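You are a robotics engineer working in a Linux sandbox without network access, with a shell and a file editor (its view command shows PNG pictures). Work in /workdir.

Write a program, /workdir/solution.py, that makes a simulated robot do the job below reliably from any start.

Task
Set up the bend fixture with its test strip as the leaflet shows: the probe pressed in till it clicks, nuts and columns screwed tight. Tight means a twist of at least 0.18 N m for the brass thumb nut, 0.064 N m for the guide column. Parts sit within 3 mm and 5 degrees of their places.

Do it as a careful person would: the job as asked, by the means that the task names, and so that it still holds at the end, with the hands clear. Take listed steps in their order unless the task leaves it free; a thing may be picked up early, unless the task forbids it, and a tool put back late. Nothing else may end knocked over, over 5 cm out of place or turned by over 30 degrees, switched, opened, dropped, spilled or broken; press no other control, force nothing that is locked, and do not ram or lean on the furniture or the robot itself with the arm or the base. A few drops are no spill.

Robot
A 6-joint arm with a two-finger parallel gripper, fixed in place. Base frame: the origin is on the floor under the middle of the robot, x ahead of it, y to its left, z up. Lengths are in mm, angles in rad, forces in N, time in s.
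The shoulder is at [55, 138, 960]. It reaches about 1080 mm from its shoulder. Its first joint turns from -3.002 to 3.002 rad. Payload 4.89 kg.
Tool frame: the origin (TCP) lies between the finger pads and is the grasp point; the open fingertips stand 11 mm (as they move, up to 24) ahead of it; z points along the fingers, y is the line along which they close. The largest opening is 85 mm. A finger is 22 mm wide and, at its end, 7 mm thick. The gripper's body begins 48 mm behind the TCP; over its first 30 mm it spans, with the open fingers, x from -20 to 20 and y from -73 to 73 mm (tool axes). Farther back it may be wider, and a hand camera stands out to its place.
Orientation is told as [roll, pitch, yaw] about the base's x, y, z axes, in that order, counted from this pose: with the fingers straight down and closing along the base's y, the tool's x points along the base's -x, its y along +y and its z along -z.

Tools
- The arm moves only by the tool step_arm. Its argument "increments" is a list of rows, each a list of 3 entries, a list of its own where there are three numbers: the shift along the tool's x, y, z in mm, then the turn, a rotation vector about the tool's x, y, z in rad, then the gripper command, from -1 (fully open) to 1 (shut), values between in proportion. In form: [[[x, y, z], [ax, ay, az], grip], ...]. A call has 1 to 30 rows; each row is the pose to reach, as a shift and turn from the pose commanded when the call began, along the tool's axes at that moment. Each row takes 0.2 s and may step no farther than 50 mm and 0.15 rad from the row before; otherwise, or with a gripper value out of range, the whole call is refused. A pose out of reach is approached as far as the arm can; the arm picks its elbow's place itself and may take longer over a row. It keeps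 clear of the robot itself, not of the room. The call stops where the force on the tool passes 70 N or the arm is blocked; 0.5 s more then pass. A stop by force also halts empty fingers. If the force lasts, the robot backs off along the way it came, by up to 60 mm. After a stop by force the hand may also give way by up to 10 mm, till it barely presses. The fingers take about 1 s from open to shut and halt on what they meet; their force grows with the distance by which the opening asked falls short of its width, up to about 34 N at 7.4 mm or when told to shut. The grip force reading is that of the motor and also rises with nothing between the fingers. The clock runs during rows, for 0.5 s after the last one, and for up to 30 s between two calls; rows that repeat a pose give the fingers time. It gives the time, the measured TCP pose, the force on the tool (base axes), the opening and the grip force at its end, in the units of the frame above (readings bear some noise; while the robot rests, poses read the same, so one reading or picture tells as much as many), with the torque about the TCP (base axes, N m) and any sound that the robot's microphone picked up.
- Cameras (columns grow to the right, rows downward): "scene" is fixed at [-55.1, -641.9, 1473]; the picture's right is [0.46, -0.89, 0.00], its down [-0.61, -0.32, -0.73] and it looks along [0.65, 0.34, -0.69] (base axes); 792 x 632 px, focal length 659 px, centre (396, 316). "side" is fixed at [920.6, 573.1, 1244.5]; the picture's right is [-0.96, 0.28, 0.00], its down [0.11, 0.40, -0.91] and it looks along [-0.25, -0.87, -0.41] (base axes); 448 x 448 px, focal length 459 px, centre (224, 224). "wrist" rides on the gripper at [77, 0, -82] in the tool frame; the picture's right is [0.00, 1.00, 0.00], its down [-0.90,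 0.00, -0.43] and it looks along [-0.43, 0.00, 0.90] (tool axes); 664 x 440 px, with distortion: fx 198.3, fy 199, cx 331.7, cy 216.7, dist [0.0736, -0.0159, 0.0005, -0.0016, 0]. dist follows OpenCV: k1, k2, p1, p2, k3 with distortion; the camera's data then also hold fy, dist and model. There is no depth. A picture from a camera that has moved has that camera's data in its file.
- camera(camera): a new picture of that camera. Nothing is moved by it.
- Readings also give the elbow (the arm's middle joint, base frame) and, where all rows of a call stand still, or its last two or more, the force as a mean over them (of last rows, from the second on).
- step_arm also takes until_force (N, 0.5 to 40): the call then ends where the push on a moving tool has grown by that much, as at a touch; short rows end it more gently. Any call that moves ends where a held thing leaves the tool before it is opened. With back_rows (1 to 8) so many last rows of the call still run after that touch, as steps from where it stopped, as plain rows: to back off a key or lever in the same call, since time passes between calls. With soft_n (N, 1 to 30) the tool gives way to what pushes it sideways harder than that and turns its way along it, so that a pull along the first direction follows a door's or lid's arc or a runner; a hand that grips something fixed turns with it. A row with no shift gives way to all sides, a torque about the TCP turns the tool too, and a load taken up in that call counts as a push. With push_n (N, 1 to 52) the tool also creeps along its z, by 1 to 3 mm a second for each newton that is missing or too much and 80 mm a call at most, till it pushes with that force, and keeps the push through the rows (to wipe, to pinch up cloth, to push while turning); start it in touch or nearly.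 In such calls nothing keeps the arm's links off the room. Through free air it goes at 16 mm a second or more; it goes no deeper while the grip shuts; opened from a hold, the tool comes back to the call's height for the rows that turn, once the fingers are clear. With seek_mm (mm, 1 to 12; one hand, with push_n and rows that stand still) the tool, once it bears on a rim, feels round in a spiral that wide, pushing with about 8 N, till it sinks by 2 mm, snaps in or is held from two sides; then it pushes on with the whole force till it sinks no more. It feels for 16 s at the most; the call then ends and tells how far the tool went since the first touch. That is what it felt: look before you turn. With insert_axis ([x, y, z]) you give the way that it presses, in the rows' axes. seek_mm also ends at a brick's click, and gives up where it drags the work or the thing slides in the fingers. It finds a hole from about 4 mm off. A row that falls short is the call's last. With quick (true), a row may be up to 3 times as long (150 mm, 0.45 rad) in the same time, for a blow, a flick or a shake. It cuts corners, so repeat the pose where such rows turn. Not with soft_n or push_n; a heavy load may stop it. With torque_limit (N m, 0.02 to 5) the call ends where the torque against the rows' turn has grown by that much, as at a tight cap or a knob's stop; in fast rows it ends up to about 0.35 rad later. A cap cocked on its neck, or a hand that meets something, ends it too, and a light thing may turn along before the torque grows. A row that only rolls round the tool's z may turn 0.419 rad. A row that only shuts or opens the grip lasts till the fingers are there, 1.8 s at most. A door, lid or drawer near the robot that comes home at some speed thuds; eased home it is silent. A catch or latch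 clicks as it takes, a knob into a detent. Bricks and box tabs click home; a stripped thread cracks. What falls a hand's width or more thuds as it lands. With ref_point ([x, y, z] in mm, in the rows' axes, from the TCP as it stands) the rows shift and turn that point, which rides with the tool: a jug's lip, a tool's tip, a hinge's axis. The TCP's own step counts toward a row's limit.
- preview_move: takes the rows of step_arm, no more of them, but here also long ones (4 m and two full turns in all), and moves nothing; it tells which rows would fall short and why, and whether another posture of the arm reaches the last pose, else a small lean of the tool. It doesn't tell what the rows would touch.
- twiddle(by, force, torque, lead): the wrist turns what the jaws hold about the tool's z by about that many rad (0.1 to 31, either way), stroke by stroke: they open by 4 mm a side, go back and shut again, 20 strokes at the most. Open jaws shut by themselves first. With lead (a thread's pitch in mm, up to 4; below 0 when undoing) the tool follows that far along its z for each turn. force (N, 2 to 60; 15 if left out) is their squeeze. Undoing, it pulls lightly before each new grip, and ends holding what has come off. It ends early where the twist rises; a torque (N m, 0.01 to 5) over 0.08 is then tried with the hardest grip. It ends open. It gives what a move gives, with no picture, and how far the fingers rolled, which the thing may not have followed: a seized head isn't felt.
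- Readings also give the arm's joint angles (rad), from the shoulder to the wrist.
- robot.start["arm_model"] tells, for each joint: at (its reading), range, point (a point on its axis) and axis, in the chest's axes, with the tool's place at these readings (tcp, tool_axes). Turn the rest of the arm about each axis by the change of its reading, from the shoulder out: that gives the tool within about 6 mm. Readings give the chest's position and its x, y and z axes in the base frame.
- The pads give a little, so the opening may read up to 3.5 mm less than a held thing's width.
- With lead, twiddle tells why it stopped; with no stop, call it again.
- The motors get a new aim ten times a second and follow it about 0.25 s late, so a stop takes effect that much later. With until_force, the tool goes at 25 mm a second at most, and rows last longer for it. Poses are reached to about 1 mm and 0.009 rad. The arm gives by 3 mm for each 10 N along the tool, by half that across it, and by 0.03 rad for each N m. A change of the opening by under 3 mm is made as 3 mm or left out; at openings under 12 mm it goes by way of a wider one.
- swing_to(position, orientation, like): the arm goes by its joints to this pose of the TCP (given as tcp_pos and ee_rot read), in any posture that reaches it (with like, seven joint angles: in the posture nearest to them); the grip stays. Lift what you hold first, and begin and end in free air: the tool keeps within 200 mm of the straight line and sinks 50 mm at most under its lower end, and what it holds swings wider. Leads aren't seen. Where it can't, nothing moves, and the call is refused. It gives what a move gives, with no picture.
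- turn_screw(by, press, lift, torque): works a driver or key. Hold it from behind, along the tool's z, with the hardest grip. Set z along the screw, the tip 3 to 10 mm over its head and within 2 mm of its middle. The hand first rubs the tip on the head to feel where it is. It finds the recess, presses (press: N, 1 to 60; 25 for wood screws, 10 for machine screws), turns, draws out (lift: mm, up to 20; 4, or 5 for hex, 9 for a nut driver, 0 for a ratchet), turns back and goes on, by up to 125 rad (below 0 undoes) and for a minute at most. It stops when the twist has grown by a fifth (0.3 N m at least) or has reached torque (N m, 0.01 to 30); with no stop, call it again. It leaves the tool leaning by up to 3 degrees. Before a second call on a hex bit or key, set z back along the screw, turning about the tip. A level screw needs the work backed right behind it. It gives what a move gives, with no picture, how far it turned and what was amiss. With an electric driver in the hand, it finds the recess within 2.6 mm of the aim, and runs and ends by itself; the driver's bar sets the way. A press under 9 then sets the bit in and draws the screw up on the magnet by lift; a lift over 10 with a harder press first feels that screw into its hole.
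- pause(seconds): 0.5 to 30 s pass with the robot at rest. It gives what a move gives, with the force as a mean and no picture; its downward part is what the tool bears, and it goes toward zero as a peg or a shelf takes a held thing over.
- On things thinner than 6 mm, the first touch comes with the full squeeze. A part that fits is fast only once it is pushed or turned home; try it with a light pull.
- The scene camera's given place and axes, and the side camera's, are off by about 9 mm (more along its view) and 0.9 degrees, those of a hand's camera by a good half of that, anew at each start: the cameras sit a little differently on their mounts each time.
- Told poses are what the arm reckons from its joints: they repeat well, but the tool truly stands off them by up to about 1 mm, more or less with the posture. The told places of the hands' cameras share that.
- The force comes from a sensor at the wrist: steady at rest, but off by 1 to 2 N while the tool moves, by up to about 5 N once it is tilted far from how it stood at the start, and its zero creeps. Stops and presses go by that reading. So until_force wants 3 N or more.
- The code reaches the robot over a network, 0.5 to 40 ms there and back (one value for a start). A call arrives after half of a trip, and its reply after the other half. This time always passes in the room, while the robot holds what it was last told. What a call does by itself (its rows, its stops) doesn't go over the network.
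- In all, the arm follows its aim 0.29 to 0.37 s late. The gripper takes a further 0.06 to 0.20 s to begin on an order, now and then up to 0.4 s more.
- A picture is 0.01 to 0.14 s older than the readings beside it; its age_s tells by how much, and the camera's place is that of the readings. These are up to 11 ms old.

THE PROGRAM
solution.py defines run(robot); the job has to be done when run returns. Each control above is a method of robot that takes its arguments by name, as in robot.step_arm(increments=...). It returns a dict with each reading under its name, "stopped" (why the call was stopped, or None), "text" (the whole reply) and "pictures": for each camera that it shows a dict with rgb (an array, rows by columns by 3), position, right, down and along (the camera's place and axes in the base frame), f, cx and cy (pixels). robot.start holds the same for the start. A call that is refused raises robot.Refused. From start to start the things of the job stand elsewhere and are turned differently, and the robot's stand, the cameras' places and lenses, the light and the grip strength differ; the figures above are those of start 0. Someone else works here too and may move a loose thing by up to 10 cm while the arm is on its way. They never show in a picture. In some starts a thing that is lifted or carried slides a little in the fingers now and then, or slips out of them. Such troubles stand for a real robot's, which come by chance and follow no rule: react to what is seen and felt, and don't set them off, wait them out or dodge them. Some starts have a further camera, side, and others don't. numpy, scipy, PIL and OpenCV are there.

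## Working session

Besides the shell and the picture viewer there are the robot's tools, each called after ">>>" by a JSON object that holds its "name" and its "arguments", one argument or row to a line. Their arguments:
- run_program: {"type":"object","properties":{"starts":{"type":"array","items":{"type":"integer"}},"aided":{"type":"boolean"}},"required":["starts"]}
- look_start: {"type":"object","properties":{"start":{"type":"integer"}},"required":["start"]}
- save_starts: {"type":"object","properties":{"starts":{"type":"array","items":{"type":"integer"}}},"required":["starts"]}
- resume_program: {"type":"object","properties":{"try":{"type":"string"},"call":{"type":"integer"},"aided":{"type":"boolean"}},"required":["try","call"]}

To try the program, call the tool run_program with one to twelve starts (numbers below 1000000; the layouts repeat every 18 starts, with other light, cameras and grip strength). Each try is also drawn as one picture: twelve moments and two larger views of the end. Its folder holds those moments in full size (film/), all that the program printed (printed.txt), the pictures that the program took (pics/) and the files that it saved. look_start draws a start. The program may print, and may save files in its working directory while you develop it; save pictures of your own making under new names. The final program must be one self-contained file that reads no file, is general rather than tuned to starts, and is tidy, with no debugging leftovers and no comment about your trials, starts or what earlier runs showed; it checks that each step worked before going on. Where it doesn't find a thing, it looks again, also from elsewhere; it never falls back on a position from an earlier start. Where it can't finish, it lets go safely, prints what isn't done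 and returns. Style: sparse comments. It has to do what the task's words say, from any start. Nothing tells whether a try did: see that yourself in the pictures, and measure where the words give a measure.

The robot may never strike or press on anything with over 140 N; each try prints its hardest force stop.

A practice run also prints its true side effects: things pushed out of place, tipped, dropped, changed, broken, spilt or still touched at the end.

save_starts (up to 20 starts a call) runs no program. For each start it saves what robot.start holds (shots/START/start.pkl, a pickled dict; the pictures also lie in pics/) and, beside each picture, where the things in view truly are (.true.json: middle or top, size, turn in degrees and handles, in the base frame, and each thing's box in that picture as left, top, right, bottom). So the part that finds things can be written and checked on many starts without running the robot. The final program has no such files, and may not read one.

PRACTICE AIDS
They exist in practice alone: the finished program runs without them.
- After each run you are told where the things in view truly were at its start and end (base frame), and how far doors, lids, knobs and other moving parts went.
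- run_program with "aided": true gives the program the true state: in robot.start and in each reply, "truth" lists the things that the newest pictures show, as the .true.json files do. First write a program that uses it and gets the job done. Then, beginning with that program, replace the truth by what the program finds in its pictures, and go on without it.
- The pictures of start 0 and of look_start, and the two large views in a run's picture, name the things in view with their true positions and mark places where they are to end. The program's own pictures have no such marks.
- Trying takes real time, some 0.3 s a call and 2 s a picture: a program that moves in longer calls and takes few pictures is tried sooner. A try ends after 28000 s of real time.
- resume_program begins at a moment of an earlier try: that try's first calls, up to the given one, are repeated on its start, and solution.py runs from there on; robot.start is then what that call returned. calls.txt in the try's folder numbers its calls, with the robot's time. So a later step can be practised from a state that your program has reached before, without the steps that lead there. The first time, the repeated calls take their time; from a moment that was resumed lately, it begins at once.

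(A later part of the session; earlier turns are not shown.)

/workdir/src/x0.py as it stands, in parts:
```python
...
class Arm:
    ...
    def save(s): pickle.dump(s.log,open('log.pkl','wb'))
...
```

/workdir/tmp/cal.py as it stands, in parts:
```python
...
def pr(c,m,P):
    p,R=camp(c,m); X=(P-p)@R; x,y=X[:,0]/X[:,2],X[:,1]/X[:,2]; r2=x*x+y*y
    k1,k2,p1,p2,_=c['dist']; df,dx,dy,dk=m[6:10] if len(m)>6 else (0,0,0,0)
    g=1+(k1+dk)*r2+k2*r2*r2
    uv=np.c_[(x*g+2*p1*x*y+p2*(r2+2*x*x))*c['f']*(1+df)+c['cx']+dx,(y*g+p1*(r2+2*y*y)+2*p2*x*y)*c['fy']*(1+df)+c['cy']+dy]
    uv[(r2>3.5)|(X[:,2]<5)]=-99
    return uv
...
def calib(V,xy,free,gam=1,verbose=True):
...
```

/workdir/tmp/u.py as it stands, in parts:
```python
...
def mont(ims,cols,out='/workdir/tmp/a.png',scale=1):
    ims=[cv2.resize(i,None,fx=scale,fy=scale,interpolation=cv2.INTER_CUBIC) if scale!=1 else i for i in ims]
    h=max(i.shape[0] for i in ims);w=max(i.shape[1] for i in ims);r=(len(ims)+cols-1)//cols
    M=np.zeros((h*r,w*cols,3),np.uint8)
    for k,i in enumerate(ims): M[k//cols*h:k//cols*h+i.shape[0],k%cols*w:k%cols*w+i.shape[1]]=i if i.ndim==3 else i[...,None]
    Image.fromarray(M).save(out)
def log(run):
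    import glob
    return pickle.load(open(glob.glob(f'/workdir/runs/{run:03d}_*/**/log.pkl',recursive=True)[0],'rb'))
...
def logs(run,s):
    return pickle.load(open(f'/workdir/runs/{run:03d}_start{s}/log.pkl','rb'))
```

>>> {"name": "run_program", "arguments": {
  "starts": [3,4,5,6,7,8,9,10,11,12,13,14],
  "aided": true
}}

```text
start 3: the program ran to its end; ended at 58 s after 49 calls; force stops 0; side effects: none; picture: runs/005_start3/film.png
truly, at the start (base frame, mm): bend fixture bed middle [661.0, -244.0, 763.0], turned -135.0 degrees; support block middle [844.0, 155.0, 761.0], turned -138.0 degrees; thick washer middle [778.0, 0.0, 755.0], turned -146.0 degrees; support roller middle [984.0, 38.0, 749.0], turned 97.0 degrees; stop pin middle [812.0, -50.0, 778.0], turned -146.0 degrees; bronze bush middle [860.0, -17.0, 760.0], turned -146.0 degrees; support block middle [371.0, -315.0, 761.0], turned -31.0 degrees; thick washer middle [439.0, -359.0, 755.0], turned -135.0 degrees; support roller middle [277.0, -459.0, 749.0], turned 57.0 degrees; stop pin middle [481.0, -401.0, 778.0], turned -135.0 degrees; bronze bush middle [440.0, -442.0, 760.0], turned -135.0 degrees; brass test strip middle [926.0, -74.0, 756.0], turned -146.0 degrees; loading head middle [561.0, -659.0, 755.0], turned 16.0 degrees; load pad middle [526.0, -358.0, 752.0], turned 142.0 degrees; deflection probe middle [843.0, -257.0, 750.0], turned 76.0 degrees; brass thumb nut middle [825.0, 31.0, 756.0], turned -146.0 degrees
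truly, at the end (base frame, mm): bend fixture bed middle [661.0, -244.0, 763.0], turned -135.0 degrees; support block middle [844.0, 155.0, 761.0], turned -138.0 degrees; thick washer middle [778.0, 0.0, 755.0], turned -146.0 degrees; support roller middle [984.0, 38.0, 749.0], turned 97.0 degrees; stop pin middle [812.0, -50.0, 778.0], turned -146.0 degrees; bronze bush middle [860.0, -17.0, 760.0], turned -146.0 degrees; support block middle [371.0, -315.0, 761.0], turned -31.0 degrees; thick washer middle [439.0, -359.0, 755.0], turned -135.0 degrees; support roller middle [277.0, -459.0, 749.0], turned 57.0 degrees; stop pin middle [481.0, -401.0, 778.0], turned -135.0 degrees; bronze bush middle [440.0, -442.0, 760.0], turned -135.0 degrees; brass test strip middle [926.0, -74.0, 756.0], turned -146.0 degrees; loading head middle [561.0, -659.0, 755.0], turned 16.0 degrees; load pad middle [526.0, -358.0, 752.0], turned 142.0 degrees; deflection probe middle [843.0, -257.0, 750.0], turned 76.0 degrees; brass thumb nut middle [825.0, 31.0, 756.0], turned -146.0 degrees

start 4: the program ran to its end; ended at 57 s after 49 calls; force stops 0; side effects: none; picture: runs/005_start4/film.png
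truly, at the start (base frame, mm): bend fixture bed middle [767.0, -279.0, 763.0], turned -135.0 degrees; support block middle [948.0, -216.0, 755.0], turned 126.0 degrees; thick washer middle [896.0, -42.0, 755.0], turned -137.0 degrees; support roller middle [873.0, -132.0, 749.0], turned -174.0 degrees; stop pin middle [937.0, -86.0, 778.0], turned -137.0 degrees; bronze bush middle [980.0, -47.0, 760.0], turned -137.0 degrees; support block middle [707.0, -163.0, 755.0], turned 23.0 degrees; thick washer middle [544.0, -395.0, 755.0], turned -135.0 degrees; support roller middle [624.0, -213.0, 749.0], turned 171.0 degrees; stop pin middle [587.0, -437.0, 778.0], turned -135.0 degrees; bronze bush middle [546.0, -478.0, 760.0], turned -135.0 degrees; brass test strip middle [1054.0, -93.0, 756.0], turned -137.0 degrees; loading head middle [428.0, -599.0, 755.0], turned -92.0 degrees; load pad middle [608.0, -386.0, 752.0], turned -101.0 degrees; deflection probe middle [735.0, -80.0, 750.0], turned -129.0 degrees; brass thumb nut middle [938.0, -4.0, 756.0], turned -137.0 degrees
truly, at the end (base frame, mm): bend fixture bed middle [767.0, -279.0, 763.0], turned -135.0 degrees; support block middle [948.0, -216.0, 755.0], turned 126.0 degrees; thick washer middle [896.0, -42.0, 755.0], turned -137.0 degrees; support roller middle [873.0, -132.0, 749.0], turned -174.0 degrees; stop pin middle [937.0, -86.0, 778.0], turned -137.0 degrees; bronze bush middle [980.0, -47.0, 760.0], turned -137.0 degrees; support block middle [707.0, -163.0, 755.0], turned 23.0 degrees; thick washer middle [544.0, -395.0, 755.0], turned -135.0 degrees; support roller middle [624.0, -213.0, 749.0], turned 171.0 degrees; stop pin middle [587.0, -437.0, 778.0], turned -135.0 degrees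; bronze bush middle [546.0, -478.0, 760.0], turned -135.0 degrees; brass test strip middle [1054.0, -93.0, 756.0], turned -137.0 degrees; loading head middle [428.0, -599.0, 755.0], turned -92.0 degrees; load pad middle [608.0, -386.0, 752.0], turned -101.0 degrees; deflection probe middle [735.0, -80.0, 750.0], turned -129.0 degrees; brass thumb nut middle [938.0, -4.0, 756.0], turned -137.0 degrees

start 5: the program ran to its end; ended at 59 s after 49 calls; force stops 0; side effects: none; picture: runs/005_start5/film.png
truly, at the start (base frame, mm): bend fixture bed middle [732.0, -315.0, 763.0], turned -135.0 degrees; support block middle [1003.0, 80.0, 755.0], turned -62.0 degrees; thick washer middle [847.0, -92.0, 755.0], turned -135.0 degrees; support roller middle [771.0, -57.0, 752.0], turned 92.0 degrees; stop pin middle [890.0, -134.0, 778.0], turned -135.0 degrees; bronze bush middle [931.0, -93.0, 760.0], turned -135.0 degrees; support block middle [631.0, -201.0, 755.0], turned -83.0 degrees; thick washer middle [509.0, -430.0, 755.0], turned -135.0 degrees; support roller middle [621.0, -672.0, 752.0], turned -139.0 degrees; stop pin middle [552.0, -472.0, 778.0], turned -135.0 degrees; bronze bush middle [511.0, -513.0, 760.0], turned -135.0 degrees; brass test strip middle [1006.0, -136.0, 756.0], turned -135.0 degrees; loading head middle [389.0, -496.0, 761.0], turned 52.0 degrees; load pad middle [618.0, -478.0, 752.0], turned 108.0 degrees; deflection probe middle [789.0, -90.0, 753.0], turned -156.0 degrees; brass thumb nut middle [887.0, -52.0, 756.0], turned -135.0 degrees
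truly, at the end (base frame, mm): bend fixture bed middle [732.0, -315.0, 763.0], turned -135.0 degrees; support block middle [1003.0, 80.0, 755.0], turned -62.0 degrees; thick washer middle [847.0, -92.0, 755.0], turned -135.0 degrees; support roller middle [771.0, -57.0, 752.0], turned 92.0 degrees; stop pin middle [890.0, -134.0, 778.0], turned -135.0 degrees; bronze bush middle [931.0, -93.0, 760.0], turned -135.0 degrees; support block middle [631.0, -201.0, 755.0], turned -83.0 degrees; thick washer middle [509.0, -430.0, 755.0], turned -135.0 degrees; support roller middle [621.0, -672.0, 752.0], turned -139.0 degrees; stop pin middle [552.0, -472.0, 778.0], turned -135.0 degrees; bronze bush middle [511.0, -513.0, 760.0], turned -135.0 degrees; brass test strip middle [1006.0, -136.0, 756.0], turned -135.0 degrees; loading head middle [389.0, -496.0, 761.0], turned 52.0 degrees; load pad middle [618.0, -478.0, 752.0], turned 108.0 degrees; deflection probe middle [789.0, -90.0, 753.0], turned -156.0 degrees; brass thumb nut middle [887.0, -52.0, 756.0], turned -135.0 degrees

start 6: the program ran to its end; ended at 57 s after 49 calls; force stops 0; side effects: none; picture: runs/005_start6/film.png
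truly, at the start (base frame, mm): bend fixture bed middle [590.0, -244.0, 763.0], turned -135.0 degrees; support block middle [838.0, 159.0, 755.0], turned 177.0 degrees; thick washer middle [706.0, -21.0, 755.0], turned -135.0 degrees; support roller middle [799.0, -221.0, 749.0], turned 3.0 degrees; stop pin middle [748.0, -64.0, 778.0], turned -135.0 degrees; bronze bush middle [789.0, -23.0, 760.0], turned -135.0 degrees; support block middle [486.0, -108.0, 755.0], turned -120.0 degrees; thick washer middle [368.0, -359.0, 755.0], turned -135.0 degrees; support roller middle [298.0, -542.0, 749.0], turned 49.0 degrees; stop pin middle [410.0, -402.0, 778.0], turned -135.0 degrees; bronze bush middle [369.0, -443.0, 760.0], turned -135.0 degrees; brass test strip middle [865.0, -66.0, 756.0], turned -135.0 degrees; loading head middle [421.0, -588.0, 761.0], turned 100.0 degrees; load pad middle [548.0, -438.0, 752.0], turned -119.0 degrees; deflection probe middle [918.0, 20.0, 750.0], turned -65.0 degrees; brass thumb nut middle [745.0, 18.0, 756.0], turned -135.0 degrees
truly, at the end (base frame, mm): bend fixture bed middle [590.0, -244.0, 763.0], turned -135.0 degrees; support block middle [838.0, 159.0, 755.0], turned 177.0 degrees; thick washer middle [706.0, -21.0, 755.0], turned -135.0 degrees; support roller middle [799.0, -221.0, 749.0], turned 3.0 degrees; stop pin middle [748.0, -64.0, 778.0], turned -135.0 degrees; bronze bush middle [789.0, -23.0, 760.0], turned -135.0 degrees; support block middle [486.0, -108.0, 755.0], turned -120.0 degrees; thick washer middle [368.0, -359.0, 755.0], turned -135.0 degrees; support roller middle [298.0, -542.0, 749.0], turned 49.0 degrees; stop pin middle [410.0, -402.0, 778.0], turned -135.0 degrees; bronze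 bush middle [369.0, -443.0, 760.0], turned -135.0 degrees; brass test strip middle [865.0, -66.0, 756.0], turned -135.0 degrees; loading head middle [421.0, -588.0, 761.0], turned 100.0 degrees; load pad middle [548.0, -438.0, 752.0], turned -119.0 degrees; deflection probe middle [918.0, 20.0, 750.0], turned -65.0 degrees; brass thumb nut middle [745.0, 18.0, 756.0], turned -135.0 degrees

start 7: the program ran to its end; ended at 58 s after 49 calls; force stops 0; side effects: none; picture: runs/005_start7/film.png
truly, at the start (base frame, mm): bend fixture bed middle [626.0, -208.0, 763.0], turned -135.0 degrees; support block middle [729.0, 114.0, 761.0], turned -58.0 degrees; thick washer middle [741.0, 14.0, 755.0], turned -135.0 degrees; support roller middle [962.0, -57.0, 755.0], turned 23.0 degrees; stop pin middle [783.0, -28.0, 778.0], turned -135.0 degrees; bronze bush middle [824.0, 13.0, 760.0], turned -135.0 degrees; support block middle [442.0, -211.0, 755.0], turned 142.0 degrees; thick washer middle [403.0, -324.0, 755.0], turned -135.0 degrees; support roller middle [470.0, -138.0, 749.0], turned 116.0 degrees; stop pin middle [446.0, -366.0, 778.0], turned -135.0 degrees; bronze bush middle [405.0, -407.0, 760.0], turned -135.0 degrees; brass test strip middle [900.0, -30.0, 756.0], turned -135.0 degrees; loading head middle [286.0, -496.0, 755.0], turned -167.0 degrees; load pad middle [494.0, -377.0, 758.0], turned 59.0 degrees; deflection probe middle [868.0, 138.0, 750.0], turned 10.0 degrees; brass thumb nut middle [781.0, 54.0, 756.0], turned -135.0 degrees
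truly, at the end (base frame, mm): bend fixture bed middle [626.0, -208.0, 763.0], turned -135.0 degrees; support block middle [729.0, 114.0, 761.0], turned -58.0 degrees; thick washer middle [741.0, 14.0, 755.0], turned -135.0 degrees; support roller middle [962.0, -57.0, 755.0], turned 23.0 degrees; stop pin middle [783.0, -28.0, 778.0], turned -135.0 degrees; bronze bush middle [824.0, 13.0, 760.0], turned -135.0 degrees; support block middle [442.0, -211.0, 755.0], turned 142.0 degrees; thick washer middle [403.0, -324.0, 755.0], turned -135.0 degrees; support roller middle [470.0, -138.0, 749.0], turned 116.0 degrees; stop pin middle [446.0, -366.0, 778.0], turned -135.0 degrees; bronze bush middle [405.0, -407.0, 760.0], turned -135.0 degrees; brass test strip middle [900.0, -30.0, 756.0], turned -135.0 degrees; loading head middle [286.0, -496.0, 755.0], turned -167.0 degrees; load pad middle [494.0, -377.0, 758.0], turned 59.0 degrees; deflection probe middle [868.0, 138.0, 750.0], turned 10.0 degrees; brass thumb nut middle [781.0, 54.0, 756.0], turned -135.0 degrees

start 8: the program ran to its end; ended at 55 s after 49 calls; force stops 0; side effects: none; picture: runs/005_start8/film.png
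truly, at the start (base frame, mm): bend fixture bed middle [661.0, -314.0, 763.0], turned -135.0 degrees; support block middle [962.0, 18.0, 758.0], turned 0.0 degrees; thick washer middle [768.0, -67.0, 755.0], turned -138.0 degrees; support roller middle [992.0, -187.0, 752.0], turned 164.0 degrees; stop pin middle [808.0, -112.0, 778.0], turned -138.0 degrees; bronze bush middle [851.0, -73.0, 760.0], turned -138.0 degrees; support block middle [327.0, -598.0, 758.0], turned 91.0 degrees; thick washer middle [439.0, -430.0, 755.0], turned -135.0 degrees; support roller middle [429.0, -327.0, 749.0], turned -166.0 degrees; stop pin middle [481.0, -472.0, 778.0], turned -135.0 degrees; bronze bush middle [440.0, -513.0, 760.0], turned -135.0 degrees; brass test strip middle [924.0, -121.0, 756.0], turned -138.0 degrees; loading head middle [571.0, -473.0, 755.0], turned 48.0 degrees; load pad middle [403.0, -684.0, 752.0], turned 134.0 degrees; deflection probe middle [702.0, -142.0, 750.0], turned 73.0 degrees; brass thumb nut middle [810.0, -30.0, 756.0], turned -138.0 degrees
truly, at the end (base frame, mm): bend fixture bed middle [661.0, -314.0, 763.0], turned -135.0 degrees; support block middle [962.0, 18.0, 758.0], turned 0.0 degrees; thick washer middle [768.0, -67.0, 755.0], turned -138.0 degrees; support roller middle [992.0, -187.0, 752.0], turned 164.0 degrees; stop pin middle [808.0, -112.0, 778.0], turned -138.0 degrees; bronze bush middle [851.0, -73.0, 760.0], turned -138.0 degrees; support block middle [327.0, -598.0, 758.0], turned 91.0 degrees; thick washer middle [439.0, -430.0, 755.0], turned -135.0 degrees; support roller middle [429.0, -327.0, 749.0], turned -166.0 degrees; stop pin middle [481.0, -472.0, 778.0], turned -135.0 degrees; bronze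 bush middle [440.0, -513.0, 760.0], turned -135.0 degrees; brass test strip middle [924.0, -121.0, 756.0], turned -138.0 degrees; loading head middle [571.0, -473.0, 755.0], turned 48.0 degrees; load pad middle [403.0, -684.0, 752.0], turned 134.0 degrees; deflection probe middle [702.0, -142.0, 750.0], turned 73.0 degrees; brass thumb nut middle [810.0, -30.0, 756.0], turned -138.0 degrees

start 9: the program ran to its end; ended at 59 s after 49 calls; force stops 0; side effects: none; picture: runs/005_start9/film.png
truly, at the start (base frame, mm): bend fixture bed middle [626.0, -208.0, 763.0], turned -135.0 degrees; support block middle [715.0, -57.0, 755.0], turned -54.0 degrees; thick washer middle [741.0, 23.0, 755.0], turned -134.0 degrees; support roller middle [586.0, 14.0, 749.0], turned -179.0 degrees; stop pin middle [784.0, -19.0, 778.0], turned -134.0 degrees; bronze bush middle [824.0, 22.0, 760.0], turned -134.0 degrees; support block middle [269.0, -363.0, 761.0], turned -88.0 degrees; thick washer middle [400.0, -324.0, 755.0], turned -135.0 degrees; support roller middle [441.0, -290.0, 752.0], turned -74.0 degrees; stop pin middle [443.0, -367.0, 778.0], turned -135.0 degrees; bronze bush middle [402.0, -408.0, 760.0], turned -135.0 degrees; brass test strip middle [900.0, -20.0, 756.0], turned -134.0 degrees; loading head middle [455.0, -597.0, 758.0], turned -54.0 degrees; load pad middle [292.0, -496.0, 752.0], turned -117.0 degrees; deflection probe middle [836.0, -79.0, 756.0], turned 76.0 degrees; brass thumb nut middle [780.0, 63.0, 756.0], turned -134.0 degrees
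truly, at the end (base frame, mm): bend fixture bed middle [626.0, -208.0, 763.0], turned -135.0 degrees; support block middle [715.0, -57.0, 755.0], turned -54.0 degrees; thick washer middle [741.0, 23.0, 755.0], turned -134.0 degrees; support roller middle [586.0, 14.0, 749.0], turned -179.0 degrees; stop pin middle [784.0, -19.0, 778.0], turned -134.0 degrees; bronze bush middle [824.0, 22.0, 760.0], turned -134.0 degrees; support block middle [269.0, -363.0, 761.0], turned -88.0 degrees; thick washer middle [400.0, -324.0, 755.0], turned -135.0 degrees; support roller middle [441.0, -290.0, 752.0], turned -74.0 degrees; stop pin middle [443.0, -367.0, 778.0], turned -135.0 degrees; bronze bush middle [402.0, -408.0, 760.0], turned -135.0 degrees; brass test strip middle [900.0, -20.0, 756.0], turned -134.0 degrees; loading head middle [455.0, -597.0, 758.0], turned -54.0 degrees; load pad middle [292.0, -496.0, 752.0], turned -117.0 degrees; deflection probe middle [836.0, -79.0, 756.0], turned 76.0 degrees; brass thumb nut middle [780.0, 63.0, 756.0], turned -134.0 degrees

start 10: the program ran to its end; ended at 59 s after 49 calls; force stops 0; side effects: none; picture: runs/005_start10/film.png
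truly, at the start (base frame, mm): bend fixture bed middle [520.0, -244.0, 763.0], turned -135.0 degrees; support block middle [696.0, -252.0, 755.0], turned -126.0 degrees; thick washer middle [635.0, -21.0, 755.0], turned -135.0 degrees; support roller middle [614.0, 130.0, 749.0], turned -30.0 degrees; stop pin middle [677.0, -63.0, 778.0], turned -135.0 degrees; bronze bush middle [718.0, -22.0, 760.0], turned -135.0 degrees; support block middle [177.0, -350.0, 761.0], turned 96.0 degrees; thick washer middle [297.0, -359.0, 755.0], turned -135.0 degrees; support roller middle [409.0, -603.0, 752.0], turned -100.0 degrees; stop pin middle [340.0, -402.0, 778.0], turned -135.0 degrees; bronze bush middle [299.0, -443.0, 760.0], turned -135.0 degrees; brass test strip middle [794.0, -65.0, 756.0], turned -135.0 degrees; loading head middle [327.0, -577.0, 762.0], turned -32.0 degrees; load pad middle [487.0, -489.0, 752.0], turned -21.0 degrees; deflection probe middle [599.0, -68.0, 750.0], turned 173.0 degrees; brass thumb nut middle [675.0, 19.0, 756.0], turned -135.0 degrees
truly, at the end (base frame, mm): bend fixture bed middle [520.0, -244.0, 763.0], turned -135.0 degrees; support block middle [696.0, -252.0, 755.0], turned -126.0 degrees; thick washer middle [635.0, -21.0, 755.0], turned -135.0 degrees; support roller middle [614.0, 130.0, 749.0], turned -30.0 degrees; stop pin middle [677.0, -63.0, 778.0], turned -135.0 degrees; bronze bush middle [718.0, -22.0, 760.0], turned -135.0 degrees; support block middle [177.0, -350.0, 761.0], turned 96.0 degrees; thick washer middle [297.0, -359.0, 755.0], turned -135.0 degrees; support roller middle [409.0, -603.0, 752.0], turned -100.0 degrees; stop pin middle [340.0, -402.0, 778.0], turned -135.0 degrees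; bronze bush middle [299.0, -443.0, 760.0], turned -135.0 degrees; brass test strip middle [794.0, -65.0, 756.0], turned -135.0 degrees; loading head middle [327.0, -577.0, 762.0], turned -32.0 degrees; load pad middle [487.0, -489.0, 752.0], turned -21.0 degrees; deflection probe middle [599.0, -68.0, 750.0], turned 173.0 degrees; brass thumb nut middle [675.0, 19.0, 756.0], turned -135.0 degrees

start 11: the program ran to its end; ended at 56 s after 49 calls; force stops 0; side effects: none; picture: runs/005_start11/film.png
truly, at the start (base frame, mm): bend fixture bed middle [697.0, -279.0, 763.0], turned -135.0 degrees; support block middle [867.0, 128.0, 760.0], turned -144.0 degrees; thick washer middle [805.0, -41.0, 755.0], turned -133.0 degrees; support roller middle [663.0, -96.0, 749.0], turned 168.0 degrees; stop pin middle [849.0, -82.0, 778.0], turned -133.0 degrees; bronze bush middle [889.0, -40.0, 760.0], turned -133.0 degrees; support block middle [518.0, -251.0, 755.0], turned -26.0 degrees; thick washer middle [474.0, -394.0, 755.0], turned -135.0 degrees; support roller middle [439.0, -315.0, 752.0], turned -37.0 degrees; stop pin middle [516.0, -437.0, 778.0], turned -135.0 degrees; bronze bush middle [475.0, -478.0, 760.0], turned -135.0 degrees; brass test strip middle [966.0, -80.0, 756.0], turned -133.0 degrees; loading head middle [524.0, -676.0, 758.0], turned -52.0 degrees; load pad middle [426.0, -640.0, 752.0], turned 35.0 degrees; deflection probe middle [935.0, 71.0, 753.0], turned 47.0 degrees; brass thumb nut middle [844.0, 0.0, 756.0], turned -133.0 degrees
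truly, at the end (base frame, mm): bend fixture bed middle [697.0, -279.0, 763.0], turned -135.0 degrees; support block middle [867.0, 128.0, 760.0], turned -144.0 degrees; thick washer middle [805.0, -41.0, 755.0], turned -133.0 degrees; support roller middle [663.0, -96.0, 749.0], turned 168.0 degrees; stop pin middle [849.0, -82.0, 778.0], turned -133.0 degrees; bronze bush middle [889.0, -40.0, 760.0], turned -133.0 degrees; support block middle [518.0, -251.0, 755.0], turned -26.0 degrees; thick washer middle [474.0, -394.0, 755.0], turned -135.0 degrees; support roller middle [439.0, -315.0, 752.0], turned -37.0 degrees; stop pin middle [516.0, -437.0, 778.0], turned -135.0 degrees; bronze bush middle [475.0, -478.0, 760.0], turned -135.0 degrees; brass test strip middle [966.0, -80.0, 756.0], turned -133.0 degrees; loading head middle [524.0, -676.0, 758.0], turned -52.0 degrees; load pad middle [426.0, -640.0, 752.0], turned 35.0 degrees; deflection probe middle [935.0, 71.0, 753.0], turned 47.0 degrees; brass thumb nut middle [844.0, 0.0, 756.0], turned -133.0 degrees

start 12: the program ran to its end; ended at 55 s after 49 calls; force stops 0; side effects: none; picture: runs/005_start12/film.png
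truly, at the start (base frame, mm): bend fixture bed middle [591.0, -244.0, 763.0], turned -135.0 degrees; support block middle [712.0, -138.0, 755.0], turned -48.0 degrees; thick washer middle [717.0, 17.0, 755.0], turned -147.0 degrees; support roller middle [906.0, 134.0, 749.0], turned 60.0 degrees; stop pin middle [750.0, -33.0, 778.0], turned -147.0 degrees; bronze bush middle [798.0, -1.0, 760.0], turned -147.0 degrees; support block middle [430.0, -325.0, 755.0], turned -52.0 degrees; thick washer middle [368.0, -359.0, 755.0], turned -135.0 degrees; support roller middle [449.0, -480.0, 755.0], turned 121.0 degrees; stop pin middle [410.0, -401.0, 778.0], turned -135.0 degrees; bronze bush middle [369.0, -443.0, 760.0], turned -135.0 degrees; brass test strip middle [864.0, -59.0, 756.0], turned -147.0 degrees; loading head middle [235.0, -543.0, 755.0], turned -43.0 degrees; load pad middle [363.0, -264.0, 752.0], turned 161.0 degrees; deflection probe middle [663.0, -308.0, 750.0], turned 19.0 degrees; brass thumb nut middle [764.0, 48.0, 756.0], turned -147.0 degrees
truly, at the end (base frame, mm): bend fixture bed middle [591.0, -244.0, 763.0], turned -135.0 degrees; support block middle [712.0, -138.0, 755.0], turned -48.0 degrees; thick washer middle [717.0, 17.0, 755.0], turned -147.0 degrees; support roller middle [906.0, 134.0, 749.0], turned 60.0 degrees; stop pin middle [750.0, -33.0, 778.0], turned -147.0 degrees; bronze bush middle [798.0, -1.0, 760.0], turned -147.0 degrees; support block middle [430.0, -325.0, 755.0], turned -52.0 degrees; thick washer middle [368.0, -359.0, 755.0], turned -135.0 degrees; support roller middle [449.0, -480.0, 755.0], turned 121.0 degrees; stop pin middle [410.0, -401.0, 778.0], turned -135.0 degrees; bronze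 bush middle [369.0, -443.0, 760.0], turned -135.0 degrees; brass test strip middle [864.0, -59.0, 756.0], turned -147.0 degrees; loading head middle [235.0, -543.0, 755.0], turned -43.0 degrees; load pad middle [363.0, -264.0, 752.0], turned 161.0 degrees; deflection probe middle [663.0, -308.0, 750.0], turned 19.0 degrees; brass thumb nut middle [764.0, 48.0, 756.0], turned -147.0 degrees

start 13: the program ran to its end; ended at 57 s after 49 calls; force stops 0; side effects: none; picture: runs/005_start13/film.png
truly, at the start (base frame, mm): bend fixture bed middle [767.0, -279.0, 763.0], turned -135.0 degrees; support block middle [945.0, -197.0, 759.0], turned -97.0 degrees; thick washer middle [869.0, -37.0, 755.0], turned -137.0 degrees; support roller middle [1114.0, -104.0, 755.0], turned -80.0 degrees; stop pin middle [909.0, -81.0, 778.0], turned -137.0 degrees; bronze bush middle [952.0, -42.0, 760.0], turned -137.0 degrees; support block middle [489.0, -619.0, 758.0], turned -173.0 degrees; thick washer middle [545.0, -394.0, 755.0], turned -135.0 degrees; support roller middle [395.0, -595.0, 749.0], turned 53.0 degrees; stop pin middle [587.0, -437.0, 778.0], turned -135.0 degrees; bronze bush middle [546.0, -478.0, 760.0], turned -135.0 degrees; brass test strip middle [1026.0, -88.0, 756.0], turned -137.0 degrees; loading head middle [658.0, -498.0, 761.0], turned -62.0 degrees; load pad middle [686.0, -636.0, 752.0], turned -140.0 degrees; deflection probe middle [1076.0, 59.0, 750.0], turned 22.0 degrees; brass thumb nut middle [910.0, 1.0, 756.0], turned -137.0 degrees
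truly, at the end (base frame, mm): bend fixture bed middle [767.0, -279.0, 763.0], turned -135.0 degrees; support block middle [945.0, -197.0, 759.0], turned -97.0 degrees; thick washer middle [869.0, -37.0, 755.0], turned -137.0 degrees; support roller middle [1114.0, -104.0, 755.0], turned -80.0 degrees; stop pin middle [909.0, -81.0, 778.0], turned -137.0 degrees; bronze bush middle [952.0, -42.0, 760.0], turned -137.0 degrees; support block middle [489.0, -619.0, 758.0], turned -173.0 degrees; thick washer middle [545.0, -394.0, 755.0], turned -135.0 degrees; support roller middle [395.0, -595.0, 749.0], turned 53.0 degrees; stop pin middle [587.0, -437.0, 778.0], turned -135.0 degrees; bronze bush middle [546.0, -478.0, 760.0], turned -135.0 degrees; brass test strip middle [1026.0, -88.0, 756.0], turned -137.0 degrees; loading head middle [658.0, -498.0, 761.0], turned -62.0 degrees; load pad middle [686.0, -636.0, 752.0], turned -140.0 degrees; deflection probe middle [1076.0, 59.0, 750.0], turned 22.0 degrees; brass thumb nut middle [910.0, 1.0, 756.0], turned -137.0 degrees

start 14: the program ran to its end; ended at 59 s after 49 calls; force stops 0; side effects: none; picture: runs/005_start14/film.png
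truly, at the start (base frame, mm): bend fixture bed middle [661.0, -244.0, 763.0], turned -135.0 degrees; support block middle [725.0, 83.0, 759.0], turned 40.0 degrees; thick washer middle [776.0, -21.0, 755.0], turned -135.0 degrees; support roller middle [877.0, 158.0, 749.0], turned 167.0 degrees; stop pin middle [819.0, -64.0, 778.0], turned -135.0 degrees; bronze bush middle [860.0, -23.0, 760.0], turned -135.0 degrees; support block middle [599.0, -436.0, 758.0], turned 47.0 degrees; thick washer middle [438.0, -359.0, 755.0], turned -135.0 degrees; support roller middle [388.0, -240.0, 749.0], turned -57.0 degrees; stop pin middle [481.0, -402.0, 778.0], turned -135.0 degrees; bronze bush middle [440.0, -443.0, 760.0], turned -135.0 degrees; brass test strip middle [936.0, -66.0, 756.0], turned -135.0 degrees; loading head middle [803.0, -283.0, 755.0], turned 144.0 degrees; load pad middle [536.0, -553.0, 758.0], turned 26.0 degrees; deflection probe middle [707.0, -42.0, 750.0], turned 158.0 degrees; brass thumb nut middle [816.0, 18.0, 756.0], turned -135.0 degrees
truly, at the end (base frame, mm): bend fixture bed middle [661.0, -244.0, 763.0], turned -135.0 degrees; support block middle [725.0, 83.0, 759.0], turned 40.0 degrees; thick washer middle [776.0, -21.0, 755.0], turned -135.0 degrees; support roller middle [877.0, 158.0, 749.0], turned 167.0 degrees; stop pin middle [819.0, -64.0, 778.0], turned -135.0 degrees; bronze bush middle [860.0, -23.0, 760.0], turned -135.0 degrees; support block middle [599.0, -436.0, 758.0], turned 47.0 degrees; thick washer middle [438.0, -359.0, 755.0], turned -135.0 degrees; support roller middle [388.0, -240.0, 749.0], turned -57.0 degrees; stop pin middle [481.0, -402.0, 778.0], turned -135.0 degrees; bronze bush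 middle [440.0, -443.0, 760.0], turned -135.0 degrees; brass test strip middle [936.0, -66.0, 756.0], turned -135.0 degrees; loading head middle [803.0, -283.0, 755.0], turned 144.0 degrees; load pad middle [536.0, -553.0, 758.0], turned 26.0 degrees; deflection probe middle [707.0, -42.0, 750.0], turned 158.0 degrees; brass thumb nut middle [816.0, 18.0, 756.0], turned -135.0 degrees
```

>>> {"name": "run_program", "arguments": {
  "starts": [15,16,17],
  "aided": true
}}

```text
start 15: the program ran to its end; ended at 57 s after 49 calls; force stops 0; side effects: none; picture: runs/006_start15/film.png
truly, at the start (base frame, mm): bend fixture bed middle [661.0, -314.0, 763.0], turned -135.0 degrees; support block middle [666.0, -105.0, 755.0], turned 105.0 degrees; thick washer middle [795.0, -82.0, 755.0], turned -135.0 degrees; support roller middle [867.0, -284.0, 749.0], turned 107.0 degrees; stop pin middle [837.0, -125.0, 778.0], turned -135.0 degrees; bronze bush middle [878.0, -84.0, 760.0], turned -135.0 degrees; support block middle [258.0, -450.0, 759.0], turned -137.0 degrees; thick washer middle [439.0, -430.0, 755.0], turned -135.0 degrees; support roller middle [480.0, -360.0, 749.0], turned 21.0 degrees; stop pin middle [481.0, -472.0, 778.0], turned -135.0 degrees; bronze bush middle [440.0, -513.0, 760.0], turned -135.0 degrees; brass test strip middle [954.0, -127.0, 756.0], turned -135.0 degrees; loading head middle [558.0, -520.0, 761.0], turned -21.0 degrees; load pad middle [306.0, -589.0, 752.0], turned -135.0 degrees; deflection probe middle [755.0, -13.0, 756.0], turned -26.0 degrees; brass thumb nut middle [835.0, -43.0, 756.0], turned -135.0 degrees
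truly, at the end (base frame, mm): bend fixture bed middle [661.0, -314.0, 763.0], turned -135.0 degrees; support block middle [666.0, -105.0, 755.0], turned 105.0 degrees; thick washer middle [795.0, -82.0, 755.0], turned -135.0 degrees; support roller middle [867.0, -284.0, 749.0], turned 107.0 degrees; stop pin middle [837.0, -125.0, 778.0], turned -135.0 degrees; bronze bush middle [878.0, -84.0, 760.0], turned -135.0 degrees; support block middle [258.0, -450.0, 759.0], turned -137.0 degrees; thick washer middle [439.0, -430.0, 755.0], turned -135.0 degrees; support roller middle [480.0, -360.0, 749.0], turned 21.0 degrees; stop pin middle [481.0, -472.0, 778.0], turned -135.0 degrees; bronze bush middle [440.0, -513.0, 760.0], turned -135.0 degrees; brass test strip middle [954.0, -127.0, 756.0], turned -135.0 degrees; loading head middle [558.0, -520.0, 761.0], turned -21.0 degrees; load pad middle [306.0, -589.0, 752.0], turned -135.0 degrees; deflection probe middle [755.0, -13.0, 756.0], turned -26.0 degrees; brass thumb nut middle [835.0, -43.0, 756.0], turned -135.0 degrees

start 16: the program ran to its end; ended at 58 s after 49 calls; force stops 0; side effects: none; picture: runs/006_start16/film.png
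truly, at the start (base frame, mm): bend fixture bed middle [626.0, -279.0, 763.0], turned -135.0 degrees; support block middle [604.0, -84.0, 755.0], turned 163.0 degrees; thick washer middle [748.0, -49.0, 755.0], turned -138.0 degrees; support roller middle [718.0, 105.0, 749.0], turned 118.0 degrees; stop pin middle [787.0, -94.0, 778.0], turned -138.0 degrees; bronze bush middle [831.0, -55.0, 760.0], turned -138.0 degrees; support block middle [416.0, -273.0, 755.0], turned 162.0 degrees; thick washer middle [403.0, -394.0, 755.0], turned -135.0 degrees; support roller middle [502.0, -565.0, 755.0], turned -38.0 degrees; stop pin middle [446.0, -437.0, 778.0], turned -135.0 degrees; bronze bush middle [405.0, -478.0, 760.0], turned -135.0 degrees; brass test strip middle [904.0, -103.0, 756.0], turned -138.0 degrees; loading head middle [506.0, -399.0, 755.0], turned 54.0 degrees; load pad middle [307.0, -370.0, 758.0], turned -154.0 degrees; deflection probe middle [932.0, 75.0, 750.0], turned 52.0 degrees; brass thumb nut middle [789.0, -12.0, 756.0], turned -138.0 degrees
truly, at the end (base frame, mm): bend fixture bed middle [626.0, -279.0, 763.0], turned -135.0 degrees; support block middle [604.0, -84.0, 755.0], turned 163.0 degrees; thick washer middle [748.0, -49.0, 755.0], turned -138.0 degrees; support roller middle [718.0, 105.0, 749.0], turned 118.0 degrees; stop pin middle [787.0, -94.0, 778.0], turned -138.0 degrees; bronze bush middle [831.0, -55.0, 760.0], turned -138.0 degrees; support block middle [416.0, -273.0, 755.0], turned 162.0 degrees; thick washer middle [403.0, -394.0, 755.0], turned -135.0 degrees; support roller middle [502.0, -565.0, 755.0], turned -38.0 degrees; stop pin middle [446.0, -437.0, 778.0], turned -135.0 degrees; bronze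 bush middle [405.0, -478.0, 760.0], turned -135.0 degrees; brass test strip middle [904.0, -103.0, 756.0], turned -138.0 degrees; loading head middle [506.0, -399.0, 755.0], turned 54.0 degrees; load pad middle [307.0, -370.0, 758.0], turned -154.0 degrees; deflection probe middle [932.0, 75.0, 750.0], turned 52.0 degrees; brass thumb nut middle [789.0, -12.0, 756.0], turned -138.0 degrees

start 17: the program ran to its end; ended at 59 s after 49 calls; force stops 0; side effects: none; picture: runs/006_start17/film.png
truly, at the start (base frame, mm): bend fixture bed middle [555.0, -279.0, 763.0], turned -135.0 degrees; support block middle [872.0, 73.0, 755.0], turned -36.0 degrees; thick washer middle [670.0, -57.0, 755.0], turned -135.0 degrees; support roller middle [606.0, -35.0, 752.0], turned 90.0 degrees; stop pin middle [713.0, -99.0, 778.0], turned -135.0 degrees; bronze bush middle [754.0, -58.0, 760.0], turned -135.0 degrees; support block middle [213.0, -385.0, 761.0], turned 87.0 degrees; thick washer middle [332.0, -395.0, 755.0], turned -135.0 degrees; support roller middle [268.0, -331.0, 753.0], turned -106.0 degrees; stop pin middle [375.0, -437.0, 778.0], turned -135.0 degrees; bronze bush middle [334.0, -478.0, 760.0], turned -135.0 degrees; brass test strip middle [829.0, -101.0, 756.0], turned -135.0 degrees; loading head middle [496.0, -480.0, 755.0], turned 27.0 degrees; load pad middle [361.0, -370.0, 752.0], turned -57.0 degrees; deflection probe middle [542.0, -52.0, 750.0], turned -162.0 degrees; brass thumb nut middle [710.0, -17.0, 756.0], turned -135.0 degrees
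truly, at the end (base frame, mm): bend fixture bed middle [555.0, -279.0, 763.0], turned -135.0 degrees; support block middle [872.0, 73.0, 755.0], turned -36.0 degrees; thick washer middle [670.0, -57.0, 755.0], turned -135.0 degrees; support roller middle [606.0, -35.0, 752.0], turned 90.0 degrees; stop pin middle [713.0, -99.0, 778.0], turned -135.0 degrees; bronze bush middle [754.0, -58.0, 760.0], turned -135.0 degrees; support block middle [213.0, -385.0, 761.0], turned 87.0 degrees; thick washer middle [332.0, -395.0, 755.0], turned -135.0 degrees; support roller middle [268.0, -331.0, 753.0], turned -106.0 degrees; stop pin middle [375.0, -437.0, 778.0], turned -135.0 degrees; bronze bush middle [334.0, -478.0, 760.0], turned -135.0 degrees; brass test strip middle [829.0, -101.0, 756.0], turned -135.0 degrees; loading head middle [496.0, -480.0, 755.0], turned 27.0 degrees; load pad middle [361.0, -370.0, 752.0], turned -57.0 degrees; deflection probe middle [542.0, -52.0, 750.0], turned -162.0 degrees; brass thumb nut middle [710.0, -17.0, 756.0], turned -135.0 degrees
```

```bash
cd /workdir; cat > src/a_geom.py <<'E'
"""Sets up the three-point bend fixture in the order of its leaflet.

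Poses are 4x4 matrices in the base frame, in mm. Things are located by fitting their
shapes to wrist pictures; grasps and paths are planned against the same shapes.
"""
import itertools

import cv2
import numpy as np
from scipy import ndimage
from scipy.spatial import ConvexHull
from scipy.spatial.transform import Rotation

X, Y, Z = np.eye(3)
PI = np.pi


class Trouble(Exception):
    """A step did not work out."""


# ---------------------------------------------------------------- geometry

def unit(v):
    v = np.asarray(v, float)
    return v / (np.linalg.norm(v, axis=-1, keepdims=True) + 1e-12)


def rot(vector):
    return cv2.Rodrigues(np.asarray(vector, float))[0]


def rotvec(R):
    return Rotation.from_matrix(R[:3, :3]).as_rotvec()


def pose(p=(0, 0, 0), R=None):
    T = np.eye(4)
    T[:3, 3] = p
    if R is not None:
        T[:3, :3] = R
    return T


def turn(vector):
    return pose(R=rot(vector))


def inv(T):
    return pose(-T[:3, 3] @ T[:3, :3], T[:3, :3].T)


def apply(T, P):
    return np.asarray(P, float) @ T[:3, :3].T + T[:3, 3]


def shifted(T, by):
    return pose(by) @ T


def turned(T, vector, about):
    return pose(about) @ turn(vector) @ pose(-np.asarray(about)) @ T


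def swing(a, b):
    """The shortest rotation vector that takes direction a to b."""
    axis = np.cross(a, b)
    return unit(axis) * np.arctan2(np.linalg.norm(axis), np.dot(a, b))


def blend(A, B, t):
    return pose(A[:3, 3] + t * (B[:3, 3] - A[:3, 3]), A[:3, :3] @ rot(t * rotvec(inv(A) @ B)))


def apart(A, B):
    return np.linalg.norm(A[:3, 3] - B[:3, 3]), np.linalg.norm(rotvec(inv(A) @ B))


def heading(v):
    return np.arctan2(v[1], v[0])


def wrap(a):
    return (a + PI) % (2 * PI) - PI


def ring(n):
    a = np.arange(n) * 2 * PI / n
    return np.c_[np.cos(a), np.sin(a), np.zeros(n)]


class Shape:
    """A union of convex solids, with its sharp edges and a coloured skin of points."""

    def __init__(self, step=3.0):
        self.step = step
        self.planes, self.starts = np.zeros((0, 4)), []
        self.corners = np.zeros((0, 3))
        self.edges = np.zeros((0, 6))
        self.rounds = np.zeros((0, 6))
        self.skin = np.zeros((0, 7))
        self.holes = []

    def spread(self, length):
        n = max(2, int(round(length / self.step)))
        return (np.arange(n)[:, None] + 0.5) / n

    def solid(self, corners):
        self.starts.append(len(self.planes))
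        self.planes = np.vstack([self.planes, np.unique(ConvexHull(corners).equations.round(5), axis=0)])
        self.corners = np.vstack([self.corners, corners])
        self.centre = (self.corners.min(0) + self.corners.max(0)) / 2
        self.radius = np.linalg.norm(self.corners - self.centre, axis=1).max()

    def cover(self, points, normals, colour):
        normals = np.broadcast_to(normals, points.shape)
        self.skin = np.vstack([self.skin, np.c_[points, normals, np.full(len(points), colour)]])

    def line(self, a, b):
        a, b = np.array(a, float), np.array(b, float)
        points = a + self.spread(np.linalg.norm(b - a)) * (b - a)
        self.edges = np.vstack([self.edges, np.c_[points, np.tile(unit(b - a), (len(points), 1))]])
        return self

    def circle(self, centre, r):
        u = ring(max(12, int(2 * PI * r / self.step)))
        self.edges = np.vstack([self.edges, np.c_[centre + r * u, np.cross(Z, u)]])
        return self

    def hole(self, centre, r):
        self.holes.append((*centre, r))
        self.skin = self.skin[np.linalg.norm(self.skin[:, :3] - centre, axis=1) > r + 1]
        return self.circle(centre, r)

    def box(self, lo, hi, colour=-1, edges=True):
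        lo, hi = np.minimum(lo, hi).astype(float), np.maximum(lo, hi).astype(float)
        corners = np.array(list(itertools.product(*zip(lo, hi))))
        self.solid(corners)
        for a, b in itertools.combinations(corners, 2):
            if edges and np.count_nonzero(a - b) == 1:
                self.line(a, b)
        grid = [a + self.spread(b - a)[:, 0] * (b - a) for a, b in zip(lo, hi)]
        for k, (end, sign) in itertools.product(range(3), ((lo, -1), (hi, 1))):
            face = np.array(list(itertools.product(*grid[:k], [end[k]], *grid[k + 1:])))
            self.cover(face, sign * np.eye(3)[k], colour)
        return self

    def drum(self, r0, z0, z1, colour=-1, r1=None, at=(0, 0), edges=True):
        r1 = r0 if r1 is None else r1
        foot = np.array([*at, 0.0])
        self.solid(np.vstack([foot + r * ring(16) + z * Z for r, z in ((r0, z0), (r1, z1))]))
        for r, z, sign in ((r0, z0, -1), (r1, z1, 1)):
            if edges:
                self.circle(foot + z * Z, r)
            for s in self.spread(r)[:, 0] * r:
                self.cover(foot + z * Z + s * ring(max(3, int(2 * PI * s / self.step))), sign * Z, colour)
        slope = (r1 - r0) / (z1 - z0)
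        for z in z0 + self.spread(z1 - z0)[:, 0] * (z1 - z0):
            r = r0 + slope * (z - z0)
            u = ring(max(8, int(2 * PI * r / self.step)))
            self.cover(foot + z * Z + r * u, unit(u - slope * Z), colour)
            if edges:
                self.rounds = np.vstack([self.rounds, [[*at, z, r, slope, side] for side in (-1, 1)]])
        return self

    def done(self):
        self.skin = self.skin[self.distance(self.skin[:, :3] + 0.5 * self.skin[:, 3:6]) > 0]
        # Where two solids join flush there is no edge: half of its surroundings or more is material.
        P, T = self.edges[:, :3], self.edges[:, 3:]
        a = unit(np.where(abs(T[:, 2:]) > 0.9, X, np.cross(T, Z)))
        b = np.cross(T, a)
        filled = sum(self.distance(P + 0.7 * (i * a + j * b)) < 0 for i in (-1, 1) for j in (-1, 1))
        self.edges = self.edges[filled % 2 == 1]
        return self

    def distance(self, P):
        """Signed distance of points from the surface; an underestimate off the corners."""
        d = P @ self.planes[:, :3].T + self.planes[:, 3]
        return np.maximum.reduceat(d, self.starts, axis=-1).min(-1)

    def hides(self, P, eye, grow=-0.25):
        """Whether the shape, grown by so much, lies between each point and the eye."""
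        d0 = (P @ self.planes[:, :3].T + self.planes[:, 3] - grow).astype(np.float32)
        d1 = (self.planes[:, :3] @ eye + self.planes[:, 3] - grow).astype(np.float32)
        closing = d0 - d1
        t = d0 / np.where(closing == 0, np.float32(1e-6), closing)
        enter = np.maximum.reduceat(np.where(closing >= 0, t, 0), self.starts, axis=1)
        leave = np.minimum.reduceat(np.where(closing < 0, t, 1), self.starts, axis=1)
        return (np.maximum(enter, 0) < np.minimum(leave, 1)).any(1)

    def contour(self, eye):
        """Points and tangents of the edges and outlines that show from the eye."""
        centre, (r, slope, side) = self.rounds[:, :3], self.rounds[:, 3:].T
        to = eye - centre
        c = (r + slope * to[:, 2]) / (np.hypot(to[:, 0], to[:, 1]) + 1e-9)
        a = np.arctan2(to[:, 1], to[:, 0]) + side * np.arccos(np.clip(c, -1, 1))
        u = np.c_[np.cos(a), np.sin(a), 0 * a]
        outline = np.c_[centre + r[:, None] * u, unit(slope[:, None] * u + Z)][abs(c) < 1]
        E = np.vstack([self.edges, outline])
        E = E[~self.hides(E[:, :3], eye)]
        return E[:, :3], E[:, 3:]

E
cat > tmp/meas.py <<'E'
from cal import *
exec(open('/workdir/src/a_geom.py').read())
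np.set_printoptions(suppress=True,linewidth=200)
import os
def slog(s):
    L=logs(4 if s<3 else 5 if s<15 else 6,s)
    for c in L: c['cx']-=.5;c['cy']-=.5
    return L
def getcal(s):
    f=f'/workdir/tmp/cal{s}.npy'
    if not os.path.exists(f):
        L=slog(s); b=[t for t in L[0]['read2']['truth'] if 'bed' in t['name']][0]
        np.save(f,calib([c for c in L if c['tag'] in('cal','first')],b['centre'][:2],[18,19,20],2.2))
    return np.load(f)
def ortho(c,m,T,xr,yr,k=8):
    xs=np.arange(xr[0],xr[1],1/k); ys=np.arange(yr[1],yr[0],-1/k)
    G=np.stack(np.meshgrid(xs,ys),-1).reshape(-1,2)
    uv=pr(c,m[:6],apply(T,np.c_[G,0*G[:,0]])).reshape(len(ys),len(xs),2).astype(np.float32)
    im=cv2.remap(c['rgb'],uv[...,0],uv[...,1],cv2.INTER_CUBIC)
    for x in range(-300,301,10):
        for y in range(-300,301,10):
            cv2.circle(im,(int((x-xr[0])*k),int((yr[1]-y)*k)),3 if x%50==0 and y%50==0 else 1,(255,0,255),-1)
    return im
if __name__=='__main__':
    for s in range(18): getcal(s)
    m=getcal(6); L=log(3)
    for c in L: c['cx']-=.5;c['cy']-=.5
    B=pose(m[10:13],rot(m[15]*Z)); V=[c for c in L if c['tag']=='block']
    ims=[]
    for z in (750,770):
        for c in (V[0],V[1],V[2]): ims.append(ortho(c,m,pose((485.5,-108.5,z+.5),rot(np.radians(-120)*Z)),(-50,50),(-30,30),6))
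    for c in (L[7],L[8],L[6]): ims.append(ortho(c,m,B@pose((0,0,3)),(25,125),(-30,30),6))
    mont(ims,3)
E
python3 tmp/meas.py | cut -c1-175
```

```text
mount [0.37 1.36 6.16] [0.019 0.155 0.059] intr [0. 0. 0. 0.] bed [ 661.25 -315.32  760.81] [   0.       0.    -134.861] [125.    66.    48.99   5.24   5.14] mad 0.175
mount [-0.55  2.7  -4.62] [-0.573  0.156  0.072] intr [0. 0. 0. 0.] bed [ 659.53 -314.2   760.59] [   0.       0.    -134.978] [125.    66.    49.04   5.3    5.23] mad 0.142
mount [ 1.51 -0.81 -4.87] [ 0.192  0.244 -0.145] intr [0. 0. 0. 0.] bed [ 624.86 -209.53  761.38] [   0.       0.    -135.256] [125.    66.    48.94   5.14   5.09] mad 0.163
mount [-2.33 -1.6  -2.66] [ 0.553 -0.278  0.439] intr [0. 0. 0. 0.] bed [ 661.96 -244.92  760.5 ] [   0.       0.    -135.215] [125.    66.    48.97   5.19   5.14] mad 0.13
mount [ 3.72 -2.05  2.03] [ 0.156 -0.359 -0.088] intr [0. 0. 0. 0.] bed [ 766.24 -278.66  760.73] [   0.       0.    -134.989] [125.    66.    49.03   5.23   5.22] mad 0.167
mount [-1.27 -0.12 -5.41] [-0.313 -0.13   0.254] intr [0. 0. 0. 0.] bed [ 732.22 -313.62  759.91] [   0.       0.    -134.742] [125.    66.    48.99   5.11   5.11] mad 0.133
mount [ 1.63 -0.77 -2.84] [ 0.085 -0.04  -0.532] intr [0. 0. 0. 0.] bed [ 589.59 -244.53  760.67] [   0.      0.   -134.83] [125.    66.    49.03   5.24   5.2 ] mad 0.176
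mount [ 0.35 -0.99  1.53] [ 0.126 -0.152 -0.165] intr [0. 0. 0. 0.] bed [ 625.87 -209.6   760.24] [   0.       0.    -134.854] [125.    66.    48.97   5.08   5.07] mad 0.162
mount [4.43 1.59 0.89] [-0.445  0.369 -0.421] intr [0. 0. 0. 0.] bed [ 661.58 -314.97  759.88] [   0.       0.    -134.624] [125.    66.    48.98   5.1    5.08] mad 0.189
mount [  3.69   0.17 -10.79] [0.685 0.186 0.108] intr [0. 0. 0. 0.] bed [ 626.98 -209.52  760.1 ] [   0.       0.    -135.016] [125.    66.    49.03   5.25   5.19] mad 0.172
mount [  4.04  -0.95 -13.37] [ 0.643 -0.407  0.321] intr [0. 0. 0. 0.] bed [ 520.92 -243.63  760.29] [   0.       0.    -135.209] [125.    66.    49.03   5.28   5.22] mad 0.14
mount [-6.35 -2.96  5.51] [ 0.157  0.17  -0.453] intr [0. 0. 0. 0.] bed [ 697.02 -277.73  760.86] [   0.       0.    -134.754] [125.    66.    49.03   5.3    5.25] mad 0.14
mount [-5.43 -3.67  2.28] [ 0.195 -0.306  0.175] intr [0. 0. 0. 0.] bed [ 591.06 -245.62  760.93] [   0.       0.    -135.035] [125.    66.    48.98   5.17   5.15] mad 0.158
mount [-0.59 -1.32  6.85] [ 0.343 -0.228 -0.272] intr [0. 0. 0. 0.] bed [ 765.73 -278.4   760.73] [   0.       0.    -134.679] [125.    66.    48.93   5.27   5.21] mad 0.178
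mount [-1.33  3.88 11.41] [-0.129 -0.363 -0.067] intr [0. 0. 0. 0.] bed [ 661.84 -242.31  760.71] [   0.       0.    -134.786] [125.    66.    49.02   5.21   5.18] mad 0.145
mount [0.49 3.38 3.27] [ 0.019  0.44  -0.651] intr [0. 0. 0. 0.] bed [ 660.39 -312.67  760.01] [   0.       0.    -135.052] [125.    66.    48.98   5.26   5.18] mad 0.139
mount [ 0.48 -3.74 -7.47] [ 0.297 -0.823 -0.204] intr [0. 0. 0. 0.] bed [ 625.25 -280.31  760.48] [   0.      0.   -135.01] [125.    66.    49.03   5.28   5.19] mad 0.154
mount [-0.75 -1.25  9.47] [-0.147  0.289  0.456] intr [0. 0. 0. 0.] bed [ 553.11 -279.1   760.64] [   0.       0.    -135.272] [125.    66.    48.97   5.2    5.16] mad 0.155
```

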